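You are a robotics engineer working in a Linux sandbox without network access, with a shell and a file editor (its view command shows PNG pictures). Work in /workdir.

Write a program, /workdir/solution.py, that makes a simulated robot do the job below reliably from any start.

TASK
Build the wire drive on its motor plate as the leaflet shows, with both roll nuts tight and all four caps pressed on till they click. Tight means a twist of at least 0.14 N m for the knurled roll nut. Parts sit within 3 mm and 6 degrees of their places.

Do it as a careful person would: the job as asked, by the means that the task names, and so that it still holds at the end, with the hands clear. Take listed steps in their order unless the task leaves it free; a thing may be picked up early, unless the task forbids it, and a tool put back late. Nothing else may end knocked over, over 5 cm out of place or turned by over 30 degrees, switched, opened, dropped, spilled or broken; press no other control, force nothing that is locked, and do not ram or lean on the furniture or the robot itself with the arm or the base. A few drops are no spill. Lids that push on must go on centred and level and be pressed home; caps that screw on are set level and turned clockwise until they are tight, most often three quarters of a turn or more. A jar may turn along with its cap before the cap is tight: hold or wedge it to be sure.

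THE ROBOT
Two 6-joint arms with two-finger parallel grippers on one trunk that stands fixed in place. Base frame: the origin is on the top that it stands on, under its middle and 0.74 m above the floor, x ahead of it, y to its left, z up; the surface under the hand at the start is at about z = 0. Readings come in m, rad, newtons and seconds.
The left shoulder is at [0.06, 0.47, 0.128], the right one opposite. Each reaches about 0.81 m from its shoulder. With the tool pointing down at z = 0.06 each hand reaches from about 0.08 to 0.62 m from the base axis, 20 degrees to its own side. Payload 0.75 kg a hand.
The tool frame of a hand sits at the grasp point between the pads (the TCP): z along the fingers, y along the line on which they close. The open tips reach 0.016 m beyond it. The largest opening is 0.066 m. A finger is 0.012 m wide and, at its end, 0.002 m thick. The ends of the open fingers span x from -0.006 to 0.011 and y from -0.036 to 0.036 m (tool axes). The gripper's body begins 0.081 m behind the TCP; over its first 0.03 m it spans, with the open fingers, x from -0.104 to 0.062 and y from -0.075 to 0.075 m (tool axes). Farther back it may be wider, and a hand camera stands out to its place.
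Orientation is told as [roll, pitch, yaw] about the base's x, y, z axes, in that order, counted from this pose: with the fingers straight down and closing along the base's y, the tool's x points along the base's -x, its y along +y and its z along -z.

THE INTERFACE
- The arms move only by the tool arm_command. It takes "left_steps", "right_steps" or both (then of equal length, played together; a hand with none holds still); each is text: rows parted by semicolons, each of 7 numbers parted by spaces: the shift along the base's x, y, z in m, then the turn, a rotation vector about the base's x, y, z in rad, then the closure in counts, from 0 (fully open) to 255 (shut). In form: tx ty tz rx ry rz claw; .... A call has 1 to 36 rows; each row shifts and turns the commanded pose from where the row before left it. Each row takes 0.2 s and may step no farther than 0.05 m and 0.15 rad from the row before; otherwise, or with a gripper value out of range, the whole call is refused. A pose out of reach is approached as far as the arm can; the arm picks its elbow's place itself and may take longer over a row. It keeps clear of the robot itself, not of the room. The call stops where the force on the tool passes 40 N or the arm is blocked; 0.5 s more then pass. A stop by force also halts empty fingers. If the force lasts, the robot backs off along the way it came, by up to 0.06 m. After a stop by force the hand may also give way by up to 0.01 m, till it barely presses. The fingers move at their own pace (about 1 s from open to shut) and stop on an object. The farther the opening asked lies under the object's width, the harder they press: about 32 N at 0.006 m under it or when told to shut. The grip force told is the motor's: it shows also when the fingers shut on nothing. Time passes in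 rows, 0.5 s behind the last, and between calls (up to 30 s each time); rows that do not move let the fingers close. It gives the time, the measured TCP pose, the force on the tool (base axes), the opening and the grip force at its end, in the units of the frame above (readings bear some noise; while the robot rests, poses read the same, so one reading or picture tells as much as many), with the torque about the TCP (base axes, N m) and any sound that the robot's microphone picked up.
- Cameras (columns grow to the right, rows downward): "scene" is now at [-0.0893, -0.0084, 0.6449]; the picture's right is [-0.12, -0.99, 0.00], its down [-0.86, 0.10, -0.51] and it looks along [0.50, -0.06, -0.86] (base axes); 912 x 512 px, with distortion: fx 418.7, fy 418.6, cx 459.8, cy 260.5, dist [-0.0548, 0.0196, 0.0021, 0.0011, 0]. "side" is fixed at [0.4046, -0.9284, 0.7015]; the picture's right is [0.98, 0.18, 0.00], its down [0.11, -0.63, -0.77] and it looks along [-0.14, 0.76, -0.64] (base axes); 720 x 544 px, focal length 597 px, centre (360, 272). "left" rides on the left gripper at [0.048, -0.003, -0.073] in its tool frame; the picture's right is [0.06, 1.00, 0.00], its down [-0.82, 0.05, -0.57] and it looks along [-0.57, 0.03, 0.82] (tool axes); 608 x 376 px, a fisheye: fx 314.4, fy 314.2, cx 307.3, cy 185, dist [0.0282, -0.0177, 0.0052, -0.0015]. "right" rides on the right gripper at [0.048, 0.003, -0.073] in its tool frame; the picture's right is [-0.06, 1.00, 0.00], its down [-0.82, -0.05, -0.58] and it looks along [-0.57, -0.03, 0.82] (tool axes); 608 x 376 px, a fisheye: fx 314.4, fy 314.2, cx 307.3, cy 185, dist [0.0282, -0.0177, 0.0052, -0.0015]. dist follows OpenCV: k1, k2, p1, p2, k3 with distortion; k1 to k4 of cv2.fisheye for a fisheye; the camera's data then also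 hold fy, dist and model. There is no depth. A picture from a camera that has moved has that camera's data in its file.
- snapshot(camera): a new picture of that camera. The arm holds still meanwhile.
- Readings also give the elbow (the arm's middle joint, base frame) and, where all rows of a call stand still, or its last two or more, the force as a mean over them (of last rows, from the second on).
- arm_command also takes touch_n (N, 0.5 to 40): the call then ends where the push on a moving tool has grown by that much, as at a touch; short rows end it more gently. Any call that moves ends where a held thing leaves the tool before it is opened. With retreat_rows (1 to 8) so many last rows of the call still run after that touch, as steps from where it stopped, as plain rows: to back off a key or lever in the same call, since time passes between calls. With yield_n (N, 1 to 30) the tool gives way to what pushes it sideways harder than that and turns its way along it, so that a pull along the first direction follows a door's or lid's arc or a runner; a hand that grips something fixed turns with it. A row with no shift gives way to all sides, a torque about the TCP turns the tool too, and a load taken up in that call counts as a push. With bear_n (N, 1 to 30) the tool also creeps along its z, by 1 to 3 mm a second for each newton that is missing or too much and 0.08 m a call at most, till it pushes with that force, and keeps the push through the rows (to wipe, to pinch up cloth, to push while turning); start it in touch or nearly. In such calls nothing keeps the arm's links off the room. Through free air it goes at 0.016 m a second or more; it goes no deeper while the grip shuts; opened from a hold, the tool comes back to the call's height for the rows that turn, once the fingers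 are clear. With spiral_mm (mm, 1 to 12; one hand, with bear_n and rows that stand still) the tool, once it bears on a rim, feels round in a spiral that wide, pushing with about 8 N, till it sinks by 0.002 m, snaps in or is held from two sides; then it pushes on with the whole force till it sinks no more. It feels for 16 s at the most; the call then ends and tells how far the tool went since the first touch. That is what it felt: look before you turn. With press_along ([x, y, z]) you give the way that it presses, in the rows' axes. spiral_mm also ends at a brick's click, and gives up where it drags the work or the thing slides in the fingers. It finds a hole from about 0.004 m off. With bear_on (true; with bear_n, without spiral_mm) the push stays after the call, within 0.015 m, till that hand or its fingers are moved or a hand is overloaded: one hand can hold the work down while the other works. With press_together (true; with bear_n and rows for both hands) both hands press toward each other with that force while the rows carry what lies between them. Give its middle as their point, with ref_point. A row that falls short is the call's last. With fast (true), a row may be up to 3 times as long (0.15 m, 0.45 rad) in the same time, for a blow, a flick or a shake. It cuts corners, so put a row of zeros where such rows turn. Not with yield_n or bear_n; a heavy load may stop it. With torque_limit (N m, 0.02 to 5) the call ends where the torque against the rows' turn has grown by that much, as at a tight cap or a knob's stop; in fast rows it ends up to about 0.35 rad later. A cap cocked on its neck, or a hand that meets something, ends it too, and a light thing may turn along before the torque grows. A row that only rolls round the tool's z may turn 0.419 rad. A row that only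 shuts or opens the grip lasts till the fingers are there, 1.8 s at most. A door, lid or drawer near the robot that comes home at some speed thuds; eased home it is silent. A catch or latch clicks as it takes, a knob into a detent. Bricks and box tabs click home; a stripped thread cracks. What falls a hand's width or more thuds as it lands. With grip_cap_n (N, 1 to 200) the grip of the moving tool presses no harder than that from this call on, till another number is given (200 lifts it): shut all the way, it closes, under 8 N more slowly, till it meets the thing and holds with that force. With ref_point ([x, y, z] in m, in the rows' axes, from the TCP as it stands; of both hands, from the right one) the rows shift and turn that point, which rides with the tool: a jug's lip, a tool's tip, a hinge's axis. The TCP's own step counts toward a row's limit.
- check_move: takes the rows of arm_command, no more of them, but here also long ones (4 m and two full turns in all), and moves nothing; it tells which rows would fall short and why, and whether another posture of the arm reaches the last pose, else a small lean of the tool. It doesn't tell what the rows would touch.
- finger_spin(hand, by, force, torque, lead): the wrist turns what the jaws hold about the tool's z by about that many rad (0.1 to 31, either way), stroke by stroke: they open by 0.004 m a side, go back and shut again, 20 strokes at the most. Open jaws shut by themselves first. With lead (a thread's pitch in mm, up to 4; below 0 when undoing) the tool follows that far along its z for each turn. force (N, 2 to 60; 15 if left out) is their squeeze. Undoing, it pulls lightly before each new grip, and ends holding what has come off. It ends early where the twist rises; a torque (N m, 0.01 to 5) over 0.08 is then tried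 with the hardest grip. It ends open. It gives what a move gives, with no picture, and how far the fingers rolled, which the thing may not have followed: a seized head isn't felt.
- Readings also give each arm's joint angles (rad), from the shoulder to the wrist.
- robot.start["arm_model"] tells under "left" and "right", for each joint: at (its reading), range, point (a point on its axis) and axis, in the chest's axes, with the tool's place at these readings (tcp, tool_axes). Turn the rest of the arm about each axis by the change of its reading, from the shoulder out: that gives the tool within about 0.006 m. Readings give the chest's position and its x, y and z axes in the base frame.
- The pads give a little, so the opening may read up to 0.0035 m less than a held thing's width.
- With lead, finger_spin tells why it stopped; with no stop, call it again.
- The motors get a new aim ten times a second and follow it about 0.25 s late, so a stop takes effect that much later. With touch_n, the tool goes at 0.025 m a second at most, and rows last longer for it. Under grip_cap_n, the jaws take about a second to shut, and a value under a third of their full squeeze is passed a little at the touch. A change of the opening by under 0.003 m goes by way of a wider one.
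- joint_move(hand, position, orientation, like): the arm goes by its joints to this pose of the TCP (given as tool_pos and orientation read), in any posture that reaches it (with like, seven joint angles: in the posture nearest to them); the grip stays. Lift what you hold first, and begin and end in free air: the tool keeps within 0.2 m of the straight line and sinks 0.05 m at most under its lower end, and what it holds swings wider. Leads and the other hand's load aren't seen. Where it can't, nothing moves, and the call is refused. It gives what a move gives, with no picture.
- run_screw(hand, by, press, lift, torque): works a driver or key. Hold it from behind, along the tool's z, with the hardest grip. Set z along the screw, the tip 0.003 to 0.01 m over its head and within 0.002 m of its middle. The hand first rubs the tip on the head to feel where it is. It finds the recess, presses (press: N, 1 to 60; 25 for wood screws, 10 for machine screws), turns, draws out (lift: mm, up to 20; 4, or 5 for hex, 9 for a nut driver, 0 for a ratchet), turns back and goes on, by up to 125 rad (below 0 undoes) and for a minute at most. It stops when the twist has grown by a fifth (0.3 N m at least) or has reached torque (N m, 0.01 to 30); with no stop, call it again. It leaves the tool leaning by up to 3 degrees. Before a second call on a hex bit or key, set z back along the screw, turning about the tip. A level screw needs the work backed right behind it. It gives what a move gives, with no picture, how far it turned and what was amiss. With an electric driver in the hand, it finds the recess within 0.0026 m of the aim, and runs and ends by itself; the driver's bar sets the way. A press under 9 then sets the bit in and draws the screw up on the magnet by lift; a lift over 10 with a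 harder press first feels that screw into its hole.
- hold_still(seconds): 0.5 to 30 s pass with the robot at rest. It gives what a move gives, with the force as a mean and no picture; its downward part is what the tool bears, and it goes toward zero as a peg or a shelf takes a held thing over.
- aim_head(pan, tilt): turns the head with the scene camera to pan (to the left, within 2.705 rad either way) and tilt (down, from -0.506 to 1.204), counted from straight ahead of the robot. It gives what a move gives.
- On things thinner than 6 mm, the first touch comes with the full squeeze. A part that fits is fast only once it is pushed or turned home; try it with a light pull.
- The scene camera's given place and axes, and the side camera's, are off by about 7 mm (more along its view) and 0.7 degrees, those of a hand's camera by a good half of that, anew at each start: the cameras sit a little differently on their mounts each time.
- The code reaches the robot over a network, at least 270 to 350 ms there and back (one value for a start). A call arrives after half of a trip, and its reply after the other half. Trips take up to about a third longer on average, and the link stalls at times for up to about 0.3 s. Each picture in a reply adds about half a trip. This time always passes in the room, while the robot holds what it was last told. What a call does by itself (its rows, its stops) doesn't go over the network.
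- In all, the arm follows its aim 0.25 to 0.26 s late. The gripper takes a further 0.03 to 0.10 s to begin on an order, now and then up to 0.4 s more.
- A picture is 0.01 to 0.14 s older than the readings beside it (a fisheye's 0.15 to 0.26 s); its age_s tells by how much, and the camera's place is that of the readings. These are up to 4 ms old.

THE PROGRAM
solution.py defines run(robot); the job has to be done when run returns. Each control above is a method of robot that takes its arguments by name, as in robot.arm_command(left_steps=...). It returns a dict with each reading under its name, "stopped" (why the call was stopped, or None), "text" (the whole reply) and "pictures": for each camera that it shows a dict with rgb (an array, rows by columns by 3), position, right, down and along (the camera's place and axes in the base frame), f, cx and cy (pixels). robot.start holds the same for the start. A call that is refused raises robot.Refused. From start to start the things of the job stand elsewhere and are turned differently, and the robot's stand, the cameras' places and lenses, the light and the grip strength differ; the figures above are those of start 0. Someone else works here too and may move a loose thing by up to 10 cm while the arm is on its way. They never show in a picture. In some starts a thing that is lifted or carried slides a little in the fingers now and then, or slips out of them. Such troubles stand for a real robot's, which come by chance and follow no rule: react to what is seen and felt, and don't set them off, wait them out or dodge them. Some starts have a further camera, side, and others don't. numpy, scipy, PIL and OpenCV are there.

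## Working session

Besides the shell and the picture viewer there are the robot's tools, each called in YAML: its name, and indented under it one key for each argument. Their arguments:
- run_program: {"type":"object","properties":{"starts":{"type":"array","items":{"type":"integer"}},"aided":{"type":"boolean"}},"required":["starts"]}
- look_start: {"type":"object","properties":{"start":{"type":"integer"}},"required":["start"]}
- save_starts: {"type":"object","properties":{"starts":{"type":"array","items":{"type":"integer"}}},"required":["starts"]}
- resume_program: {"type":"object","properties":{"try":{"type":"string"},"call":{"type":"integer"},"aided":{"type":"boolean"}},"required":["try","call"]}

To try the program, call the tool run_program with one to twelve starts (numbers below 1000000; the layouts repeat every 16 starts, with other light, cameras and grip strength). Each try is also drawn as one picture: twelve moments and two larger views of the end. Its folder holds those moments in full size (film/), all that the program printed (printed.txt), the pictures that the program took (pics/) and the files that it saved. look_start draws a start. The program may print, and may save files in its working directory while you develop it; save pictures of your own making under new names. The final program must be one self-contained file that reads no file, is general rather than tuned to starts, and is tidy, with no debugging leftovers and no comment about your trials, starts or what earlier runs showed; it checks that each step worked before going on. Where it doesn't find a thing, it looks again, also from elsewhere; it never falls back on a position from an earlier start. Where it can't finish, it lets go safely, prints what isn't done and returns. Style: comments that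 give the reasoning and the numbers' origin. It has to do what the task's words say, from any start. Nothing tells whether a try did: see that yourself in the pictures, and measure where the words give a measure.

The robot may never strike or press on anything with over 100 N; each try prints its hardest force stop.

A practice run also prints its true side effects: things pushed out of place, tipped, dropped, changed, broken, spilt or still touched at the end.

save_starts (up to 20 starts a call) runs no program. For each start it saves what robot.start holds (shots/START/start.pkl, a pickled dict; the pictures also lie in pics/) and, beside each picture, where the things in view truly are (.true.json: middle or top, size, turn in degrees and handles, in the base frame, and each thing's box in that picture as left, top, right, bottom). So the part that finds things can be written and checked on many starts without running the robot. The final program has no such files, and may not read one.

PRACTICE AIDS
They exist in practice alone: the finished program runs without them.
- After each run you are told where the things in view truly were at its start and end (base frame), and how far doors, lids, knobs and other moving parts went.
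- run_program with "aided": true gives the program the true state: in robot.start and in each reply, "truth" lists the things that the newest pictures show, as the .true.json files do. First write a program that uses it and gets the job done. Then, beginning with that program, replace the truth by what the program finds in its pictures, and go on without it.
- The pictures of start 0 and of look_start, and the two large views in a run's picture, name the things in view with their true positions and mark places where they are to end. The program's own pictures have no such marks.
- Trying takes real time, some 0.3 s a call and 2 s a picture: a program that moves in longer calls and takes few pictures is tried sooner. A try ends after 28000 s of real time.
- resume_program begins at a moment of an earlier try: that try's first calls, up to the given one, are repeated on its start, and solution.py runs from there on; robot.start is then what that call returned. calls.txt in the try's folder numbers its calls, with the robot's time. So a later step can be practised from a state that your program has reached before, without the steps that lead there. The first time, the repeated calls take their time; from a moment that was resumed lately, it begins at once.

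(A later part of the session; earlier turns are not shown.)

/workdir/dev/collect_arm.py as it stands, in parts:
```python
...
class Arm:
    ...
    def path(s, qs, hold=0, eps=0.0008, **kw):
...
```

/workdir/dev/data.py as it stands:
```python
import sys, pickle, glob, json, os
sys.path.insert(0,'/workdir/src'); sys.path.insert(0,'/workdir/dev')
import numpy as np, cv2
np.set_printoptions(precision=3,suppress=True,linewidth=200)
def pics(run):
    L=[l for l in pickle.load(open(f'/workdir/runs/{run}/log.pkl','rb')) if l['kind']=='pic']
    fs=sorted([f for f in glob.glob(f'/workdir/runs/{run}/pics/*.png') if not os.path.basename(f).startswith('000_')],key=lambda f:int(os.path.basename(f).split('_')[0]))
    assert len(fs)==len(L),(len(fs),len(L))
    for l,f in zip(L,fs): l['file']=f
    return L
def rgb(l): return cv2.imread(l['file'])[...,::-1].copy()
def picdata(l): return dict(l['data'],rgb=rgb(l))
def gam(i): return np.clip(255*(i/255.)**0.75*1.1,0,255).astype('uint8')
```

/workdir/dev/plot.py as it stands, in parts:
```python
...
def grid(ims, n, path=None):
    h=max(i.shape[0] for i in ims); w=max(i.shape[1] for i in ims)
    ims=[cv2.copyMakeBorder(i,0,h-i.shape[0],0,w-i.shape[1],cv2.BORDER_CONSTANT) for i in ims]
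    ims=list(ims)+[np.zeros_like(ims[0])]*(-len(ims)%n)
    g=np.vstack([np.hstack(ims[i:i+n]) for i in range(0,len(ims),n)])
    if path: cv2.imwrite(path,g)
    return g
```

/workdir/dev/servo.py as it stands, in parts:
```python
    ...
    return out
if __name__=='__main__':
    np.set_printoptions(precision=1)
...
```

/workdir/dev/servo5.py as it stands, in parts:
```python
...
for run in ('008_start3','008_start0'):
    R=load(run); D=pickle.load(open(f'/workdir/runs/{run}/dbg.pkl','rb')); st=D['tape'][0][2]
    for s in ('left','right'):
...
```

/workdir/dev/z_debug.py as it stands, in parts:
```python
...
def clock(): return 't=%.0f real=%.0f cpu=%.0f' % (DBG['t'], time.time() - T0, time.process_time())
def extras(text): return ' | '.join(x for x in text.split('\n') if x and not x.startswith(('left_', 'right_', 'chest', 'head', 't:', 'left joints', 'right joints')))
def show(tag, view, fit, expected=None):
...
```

```bash
cd /workdir; sed -i "s/('left_', 'right_', 'chest',/('stops so far', 'left_', 'right_', 'chest',/" dev/z_debug.py; cat > dev/see.py <<'E'
"""see.py RUN n1 n2 ... [full] [raw] [cols=N] [k=1.5] -> tmp/a.png"""
from data import *
import plot
def load(run): return pickle.load(open(glob.glob(f'/workdir/runs/{run}*/dbg.pkl')[0] if not os.path.isdir(f'/workdir/runs/{run}') else f'/workdir/runs/{run}/dbg.pkl','rb'))
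def picfile(run,n): return glob.glob(f'/workdir/runs/{run}/pics/{n:03d}_*.png')[0]
if __name__=='__main__':
    args=sys.argv[1:]; opt=dict(a.split('=') for a in args if '=' in a); full='full' in args; k=float(opt.get('k',1 if full else 1.6)); ims=[]
    for a in args:
        if '_start' in a: run=a; D=load(run); continue
        if not a.isdigit(): continue
        n=int(a); f=picfile(run,n); im=cv2.resize(gam(cv2.imread(f)),None,fx=k,fy=k,interpolation=cv2.INTER_CUBIC); tags=[]
        for s in D['shots']:
            if s['n']==n:
                tags.append('%s %.2f'%(s['tag'][-10:],s['score']))
                if 'raw' in args or (s['tag']=='plate' and 'plate' not in args): continue
                for p,ok in zip(s['px'],s['found']): cv2.circle(im,tuple(int(v) for v in np.rint(((p+0.5)*k-0.5)*16)),9,(0,255,0) if ok else (255,0,255),-1,cv2.LINE_AA,4)
        if 'scene' not in f and 'side' not in f:
            if not full: im=im[0:int(230*k),int(187*k):int(427*k)]
            im=np.ascontiguousarray(im[::-1,::-1])
        cv2.putText(im,'%d %s'%(n,' '.join(tags[:3])),(3,13),0,0.42,(0,255,255)); ims.append(im)
    plot.grid(ims,int(opt.get('cols',3 if full else 4)),'/workdir/tmp/a.png')
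E
python3 dev/see.py 008_start2 91 95 97 128 135 139 008_start3 183 187 202 206 211 217
```

```text
Traceback (most recent call last):
  File "/workdir/dev/see.py", line 11, in <module>
    n=int(a); f=picfile(run,n); im=cv2.resize(gam(cv2.imread(f)),None,fx=k,fy=k,interpolation=cv2.INTER_CUBIC); tags=[]
                ~~~~~~~^^^^^^^
  File "/workdir/dev/see.py", line 5, in picfile
    def picfile(run,n): return glob.glob(f'/workdir/runs/{run}/pics/{n:03d}_*.png')[0]
                               ~~~~~~~~~~~~~~~~~~~~~~~~~~~~~~~~~~~~~~~~~~~~~~~~~~~~^^^
IndexError: list index out of range
```

View /workdir/tmp/a.png

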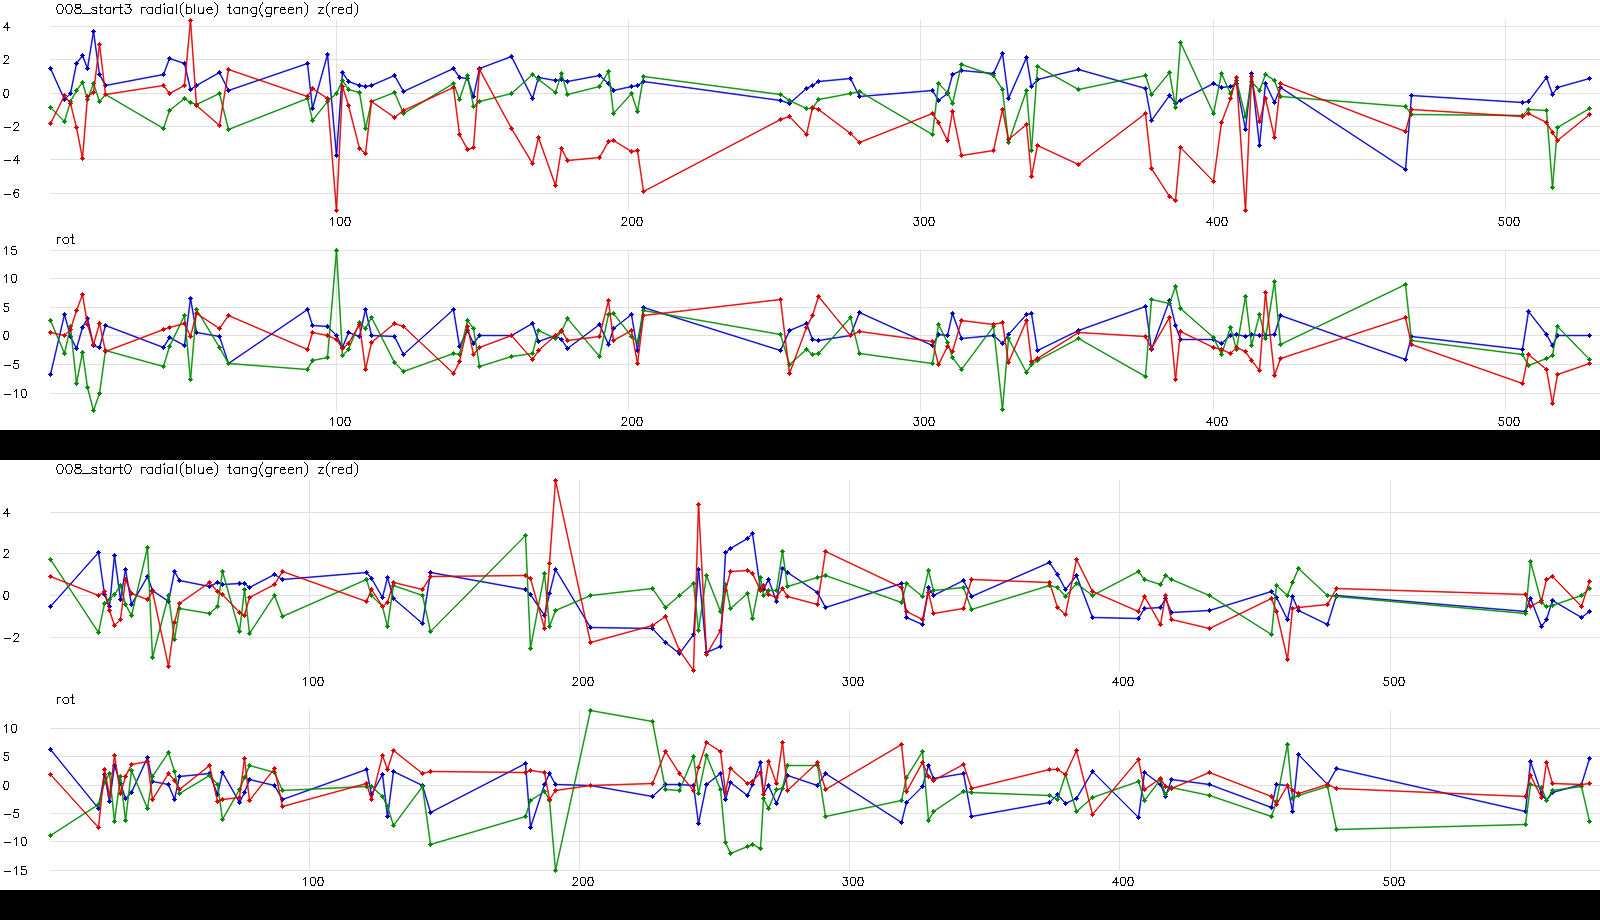

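```bash
cd /workdir; ls; ls dev src runs; wc -l src/* dev/*.py
```

```text
dev
pics
runs
shots
solution.py
src
start0
tmp
dev:
P.pkl
P2.pkl
abserr.py
ba.py
base0.py
build.py
camlib.py
collect_arm.py
crop1.py
data.py
fingerfit.py
kf_0_left.pkl
kf_0_right.pkl
kf_15_left.pkl
kf_15_right.pkl
kf_2_left.pkl
kf_2_right.pkl
kf_3_left.pkl
kf_3_right.pkl
kin0.py
kinfit.py
partfit.py
partfit2.py
platefit.py
platefit2.py
plateviews.pkl
plot.py
see.py
servo.py
servo2.py
servo3.py
servo4.py
servo5.py
t_plate.py
x_servo.py
z_debug.py

runs:
002_start0
003_start0
004_start0
004_start3
005_start0
005_start15
005_start2
005_start3
006_start0
006_start2
007_start3
008_start0
008_start2
008_start3
009_start3

src:
a_geometry.py
b_shapes.py
c_edges.py
d_models.py
e_calibration.py
f_arm.py
g_bench.py
h_planning.py
i_finding.py
j_job.py
   196 src/a_geometry.py
   133 src/b_shapes.py
   180 src/c_edges.py
   150 src/d_models.py
    76 src/e_calibration.py
   166 src/f_arm.py
    69 src/g_bench.py
   192 src/h_planning.py
    64 src/i_finding.py
   264 src/j_job.py
    20 dev/abserr.py
    46 dev/ba.py
    24 dev/base0.py
    10 dev/build.py
    42 dev/camlib.py
    37 dev/collect_arm.py
    16 dev/crop1.py
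    13 dev/data.py
    26 dev/fingerfit.py
    25 dev/kin0.py
    42 dev/kinfit.py
    60 dev/partfit.py
    32 dev/partfit2.py
    37 dev/platefit.py
    24 dev/platefit2.py
    28 dev/plot.py
    21 dev/see.py
    28 dev/servo.py
    20 dev/servo2.py
    13 dev/servo3.py
    19 dev/servo4.py
    15 dev/servo5.py
    38 dev/t_plate.py
    25 dev/x_servo.py
    72 dev/z_debug.py
  2223 total
```

```bash
cd /workdir; cat src/a_geometry.py src/b_shapes.py
```

```text
import math

import cv2
import numpy as np
from scipy.spatial import cKDTree

MM = 0.001
DEG = math.pi / 180
UP = np.array([0.0, 0.0, 1.0])
FINGERS_DOWN = np.diag([-1.0, 1.0, -1.0])      # the tool's axes at roll = pitch = yaw = 0


# ----------------------------------------------------------------------------------------------
# Poses (4 x 4 matrices) and cameras
# ----------------------------------------------------------------------------------------------

def rot(vector):
    return cv2.Rodrigues(np.asarray(vector, float))[0]


def rot_x(angle):
    return rot([angle, 0, 0])


def rot_y(angle):
    return rot([0, angle, 0])


def rot_z(angle):
    return rot([0, 0, angle])


def rotvec(matrix):
    skew = np.array([matrix[2, 1] - matrix[1, 2], matrix[0, 2] - matrix[2, 0], matrix[1, 0] - matrix[0, 1]]) / 2
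    sine, cosine = np.linalg.norm(skew), (np.trace(matrix) - 1) / 2
    if cosine < -0.99:
        return cv2.Rodrigues(np.ascontiguousarray(matrix))[0].ravel()
    return skew if sine < 1e-9 else skew * math.atan2(sine, cosine) / sine


def pose(position=(0, 0, 0), rotation=None):
    result = np.eye(4)
    result[:3, 3] = position
    if rotation is not None:
        result[:3, :3] = rotation
    return result


def inverse(frame):
    return pose(-frame[:3, :3].T @ frame[:3, 3], frame[:3, :3].T)


def apply(frame, points):
    return np.asarray(points, float) @ frame[:3, :3].T + frame[:3, 3]


def shifted(frame, shift):
    return pose(frame[:3, 3] + shift, frame[:3, :3])


def nudged(frame, step):
    """The frame after a small step (shift, turn) that is given in its own axes."""
    return frame @ pose(step[:3], rot(step[3:]))


def step_between(first, second):
    """The step that `nudged` needs to get from the first frame to the second."""
    relative = inverse(first) @ second
    return np.r_[relative[:3, 3], rotvec(relative[:3, :3])]


def yaw_of(frame):
    return math.atan2(frame[1, 0], frame[0, 0])


def wrap(angle, period=2 * math.pi):
    return (angle + period / 2) % period - period / 2


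def unit(vectors):
    vectors = np.asarray(vectors, float)
    return vectors / (np.linalg.norm(vectors, axis=-1, keepdims=True) + 1e-12)


class Picture:
    """A picture with its lens. `told` is the camera's pose as the robot gives it."""

    def __init__(self, data):
        self.rgb = np.ascontiguousarray(data["rgb"], dtype=np.uint8)
        self.height, self.width = self.rgb.shape[:2]
        left, _, right = np.linalg.svd(np.array([data["right"], data["down"], data["along"]], float).T)
        self.told = pose(data["position"], left @ right)
        self.focal = np.array([data["f"], data.get("fy", data["f"])], float)
        self.centre = np.array([data["cx"], data["cy"]], float)
        self.dist = np.array(data.get("dist", np.zeros(5)), float)
        self.fisheye = data.get("model") == "fisheye"

    def project(self, points):
        """Pixels of points that are given in the camera's axes."""
        k = self.dist
        if self.fisheye:
            radius = np.hypot(points[..., 0], points[..., 1]) + 1e-12
            angle = np.minimum(np.arctan2(radius, points[..., 2]), 1.5)
            a2 = angle * angle
            scale = angle * (1 + a2 * (k[0] + a2 * (k[1] + a2 * (k[2] + a2 * k[3])))) / radius
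            plane = scale[..., None] * points[..., :2]
        else:
            depth = np.maximum(points[..., 2], 0.02)
            x, y = points[..., 0] / depth, points[..., 1] / depth
            r2 = np.minimum(x * x + y * y, 4.0)
            gain = 1 + r2 * (k[0] + r2 * (k[1] + r2 * k[4]))
            plane = np.stack([x * gain + 2 * k[2] * x * y + k[3] * (r2 + 2 * x * x),
                              y * gain + k[2] * (r2 + 2 * y * y) + 2 * k[3] * x * y], -1)
        return plane * self.focal + self.centre

    def rays(self, pixels):
        """Unit rays through pixels, in the camera's axes."""
        plane = (np.asarray(pixels, float) - self.centre) / self.focal
        k = self.dist
        if self.fisheye:
            bent = np.linalg.norm(plane, axis=-1) + 1e-12
            angle = bent
            for _ in range(5):
                a2 = angle * angle
                angle = bent / (1 + a2 * (k[0] + a2 * (k[1] + a2 * (k[2] + a2 * k[3]))))
            return np.concatenate([plane * (np.sin(angle) / bent)[..., None], np.cos(angle)[..., None]], -1)
        flat = cv2.undistortPoints(plane.reshape(-1, 1, 2), np.eye(3), k).reshape(plane.shape)
        return unit(np.concatenate([flat, np.ones_like(flat[..., :1])], -1))


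# ----------------------------------------------------------------------------------------------
# The arm's kinematics
# ----------------------------------------------------------------------------------------------

class Kinematics:
    """Waist, shoulder, elbow and a spherical wrist, with lengths and limits from robot.start."""

    JOINTS = [0, 1, 3, 4, 5, 6]                # the third entry of arm_model is a dummy
    AXES = (2, 1, 1, 2, 1, 2)                  # each joint turns about its link's z or y

    def __init__(self, start, side):
        model = start["arm_model"][side]
        chest = np.array(start["chest position"], float)
        points = np.array(model["point"], float)[self.JOINTS] + chest
        left, _, right = np.linalg.svd(np.array(model["tool_axes"], float).T)
        tool = pose(np.array(model["tcp"]) + chest, left @ right)
        self.shoulder = points[1]
        self.upper_arm = np.linalg.norm(points[2] - points[1])
        self.forearm = np.linalg.norm(points[4] - points[2])
        self.hand = np.linalg.norm(tool[:3, 3] - points[4])
        angles = self.solve(tool)
        self.signs = np.sign(np.sum(self.jacobian(angles)[3:].T * np.array(model["axis"])[self.JOINTS], axis=1))
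        self.zero = angles - self.signs * np.array(model["at"])[self.JOINTS]
        self.limits = np.sort([self.from_readings(end) for end in np.transpose(model["range"])], axis=0).T

    def from_readings(self, readings):
        return self.zero + self.signs * np.array(readings, float)[self.JOINTS]

    def links(self, angles):
        """The frame behind each joint, and last the tool's."""
        frames, frame = [], pose(self.shoulder)
        for axis, length, angle in zip(self.AXES, (0, 0, self.upper_arm, self.forearm, 0, 0), angles):
            c, s = math.cos(angle), math.sin(angle)
            if axis == 2:
                frame = frame @ np.array([[c, -s, 0, 0], [s, c, 0, 0], [0, 0, 1, length], [0, 0, 0, 1]])
            else:
                frame = frame @ np.array([[c, 0, s, 0], [0, 1, 0, 0], [-s, 0, c, length], [0, 0, 0, 1]])
            frames.append(frame)
        return frames + [shifted(frame, frame[:3, 2] * self.hand)]

    def tool(self, angles):
        return self.links(angles)[-1]

    def jacobian(self, angles):
        frames = self.links(angles)
        axes = np.array([frame[:3, axis] for frame, axis in zip(frames, self.AXES)])
        levers = frames[-1][:3, 3] - np.array([frame[:3, 3] for frame in frames[:6]])
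        return np.vstack([np.cross(axes, levers).T, axes.T])

    def solve(self, tool):
        """Joint angles with the elbow up, or None out of reach."""
        wrist = tool[:3, 3] - tool[:3, 2] * self.hand - self.shoulder
        cosine = (wrist @ wrist - self.upper_arm ** 2 - self.forearm ** 2) / (2 * self.upper_arm * self.forearm)
        if cosine > 1.01:
            return None
        elbow = math.acos(min(cosine, 0.9999))
        waist = math.atan2(wrist[1], wrist[0])
        shoulder = (math.atan2(math.hypot(wrist[0], wrist[1]), wrist[2])
                    - math.atan2(self.forearm * math.sin(elbow), self.upper_arm + self.forearm * math.cos(elbow)))
        rest = (rot_z(waist) @ rot_y(shoulder + elbow)).T @ tool[:3, :3]
        return np.array([waist, shoulder, elbow, math.atan2(rest[1, 2], rest[0, 2]),
                         math.acos(np.clip(rest[2, 2], -1, 1)), math.atan2(rest[2, 1], -rest[2, 0])])

    def within_limits(self, angles, margin):
        return (angles is not None and np.all(angles > self.limits[:, 0] + margin)
                and np.all(angles < self.limits[:, 1] - margin))
from a_geometry import *


# ----------------------------------------------------------------------------------------------
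# Shapes: rigid sets of convex solids, used to predict pictures and to check clearances
# ----------------------------------------------------------------------------------------------

# Rough colours under white light. Only the sense of the contrast between two of them is relied on.
COLOURS = {
    "table": (140, 165, 190), "plate": (135, 135, 130), "steel": (160, 158, 150), "black": (45, 45, 45),
    "base": (70, 70, 70), "hole": (60, 60, 60), "white": (225, 220, 210), "red": (210, 65, 55),
    "orange": (225, 100, 40), "yellow": (225, 180, 40), "brass": (185, 135, 35), "blue": (55, 95, 170),
    "green": (45, 150, 70), "finger": (50, 50, 50), "unknown": (128, 128, 128),
}
MATERIALS = list(COLOURS)
MATERIAL = {name: index for index, name in enumerate(MATERIALS)}
ROUND = 32                                     # corners of a ring that stands for a circle


class Solid:
    """The convex body through a stack of rings with equally many corners (in mm)."""

    def __init__(self, rings, material, spacing=1.6):
        self.rings = np.array(rings, float) * MM
        self.material = MATERIAL[material]
        self.spacing = spacing * MM
        self.corners = self.rings.reshape(-1, 3)
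        self.centre = self.corners.mean(axis=0)
        self.radius = np.linalg.norm(self.corners - self.centre, axis=1).max()
        here, beside = self.rings, np.roll(self.rings, -1, axis=1)
        sides = np.cross(beside[1:] - here[:-1], here[1:] - beside[:-1]).reshape(-1, 3)
        ends = np.cross(here[[0, -1]], beside[[0, -1]]).sum(axis=1)
        anchors = np.vstack([here[:-1].reshape(-1, 3), here[[0, -1], 0]])
        normals = unit(np.vstack([sides, ends]) * 1e6)
        self.normals = normals * np.sign(np.sum(normals * (anchors - self.centre), axis=1))[:, None]
        self.offsets = np.sum(self.normals * anchors, axis=1)

    def moved(self, position=(0, 0, 0), rotation=None):
        return Solid(apply(pose(position, rotation), self.rings / MM), MATERIALS[self.material], self.spacing / MM)

    def edge_samples(self):
        """Rows of point, tangent, the two faces' normals, and 1 where the edge is only a facet of a round side."""
        count, corners = self.rings.shape[:2]
        smooth = corners == ROUND
        sides = self.normals[:-2].reshape(count - 1, corners, 3)
        rows = []

        def line(start, end, first, second, facet):
            number = max(1, int(np.linalg.norm(end - start) / self.spacing + 0.31))
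            for i in range(number):
                rows.append(np.r_[start + (end - start) * (i + 0.5) / number, unit(end - start), first, second, facet])

        for i, ring in enumerate(self.rings):
            stride = max(1, int(self.spacing / (np.linalg.norm(ring[1] - ring[0]) + 1e-9) + 0.31))
            for j in range(corners):
                below = sides[i - 1, j] if i > 0 else self.normals[-2]
                above = sides[i, j] if i < count - 1 else self.normals[-1]
                if not smooth:
                    line(ring[j], ring[(j + 1) % corners], below, above, 0)
                elif j % stride == 0:
                    rows.append(np.r_[ring[j], unit(ring[(j + 1) % corners] - ring[j - 1]), below, above, 0])
                if i < count - 1:
                    line(ring[j], self.rings[i + 1, j], sides[i, j - 1], sides[i, j], smooth)
        return np.array(rows)


def rectangle(x0, x1, y0, y1, z):
    return [(x0, y0, z), (x1, y0, z), (x1, y1, z), (x0, y1, z)]


def block(x0, x1, y0, y1, z0, z1, material, spacing=1.6):
    return Solid([rectangle(x0, x1, y0, y1, z0), rectangle(x0, x1, y0, y1, z1)], material, spacing)


def turned(profile, material, x=0.0, y=0.0, corners=ROUND):
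    """A body of revolution from (radius, height) pairs; with few corners, a prism with a flat towards x."""
    angles = (np.arange(corners) + 0.5) * 2 * math.pi / corners
    return Solid([np.c_[x + r * np.cos(angles), y + r * np.sin(angles), np.full(corners, z)] for r, z in profile],
                 material)


def disc(radius, z0, z1, material, x=0.0, y=0.0):
    return turned([(radius, z0), (radius, z1)], material, x, y)


class Shape:
    def __init__(self, solids):
        self.solids = list(solids)
        self.corners = np.vstack([solid.corners for solid in self.solids])
        self.centre = (self.corners.min(axis=0) + self.corners.max(axis=0)) / 2
        self.radius = np.linalg.norm(self.corners - self.centre, axis=1).max()
        samples = [solid.edge_samples() for solid in self.solids]
        self.edges = np.vstack(samples)
        self.edge_solid = np.repeat(np.arange(len(samples)), [len(rows) for rows in samples])
        points = np.vstack([self.corners, self.edges[:, :3]])
        self.cloud = points[np.unique(np.rint(points / (2.5 * MM)), axis=0, return_index=True)[1]]

    def distance(self, points):
        """A lower bound of each point's distance from the shape; negative inside."""
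        result = np.full(len(points), np.inf)
        for solid in self.solids:
            result = np.minimum(result, (points @ solid.normals.T - solid.offsets).max(axis=1))
        return result


def cast(bodies, rays):
    """What each ray from the origin meets first among (shape, pose) pairs.

    Gives the range, the body's and the solid's index (-1 for nothing), the material and the face's normal.
    """
    count = len(rays)
    depth, normal = np.full(count, np.inf), np.zeros((count, 3))
    body_index, solid_index = np.full(count, -1), np.full(count, -1)
    material = np.full(count, MATERIAL["table"])
    for b, (shape, frame) in enumerate(bodies):
        origin, local = inverse(frame)[:3, 3], rays @ frame[:3, :3]
        for s, solid in enumerate(shape.solids):
            towards = solid.centre - origin
            along = local @ towards
            near = np.flatnonzero((towards @ towards - along * along < solid.radius ** 2) & (along > -solid.radius))
            if not len(near):
                continue
            slope = local[near] @ solid.normals.T
            slope[slope == 0] = 1e-12
            reach = (solid.offsets - solid.normals @ origin) / slope
            entries = np.where(slope < 0, reach, -np.inf)
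            face, enter = entries.argmax(axis=1), entries.max(axis=1)
            leave = np.where(slope > 0, reach, np.inf).min(axis=1)
            hit = (enter < leave) & (leave > 0) & (enter < depth[near])
            rows = near[hit]
            depth[rows], body_index[rows], solid_index[rows], material[rows] = enter[hit], b, s, solid.material
            normal[rows] = solid.normals[face[hit]] @ frame[:3, :3].T
    return depth, body_index, solid_index, material, normal
```

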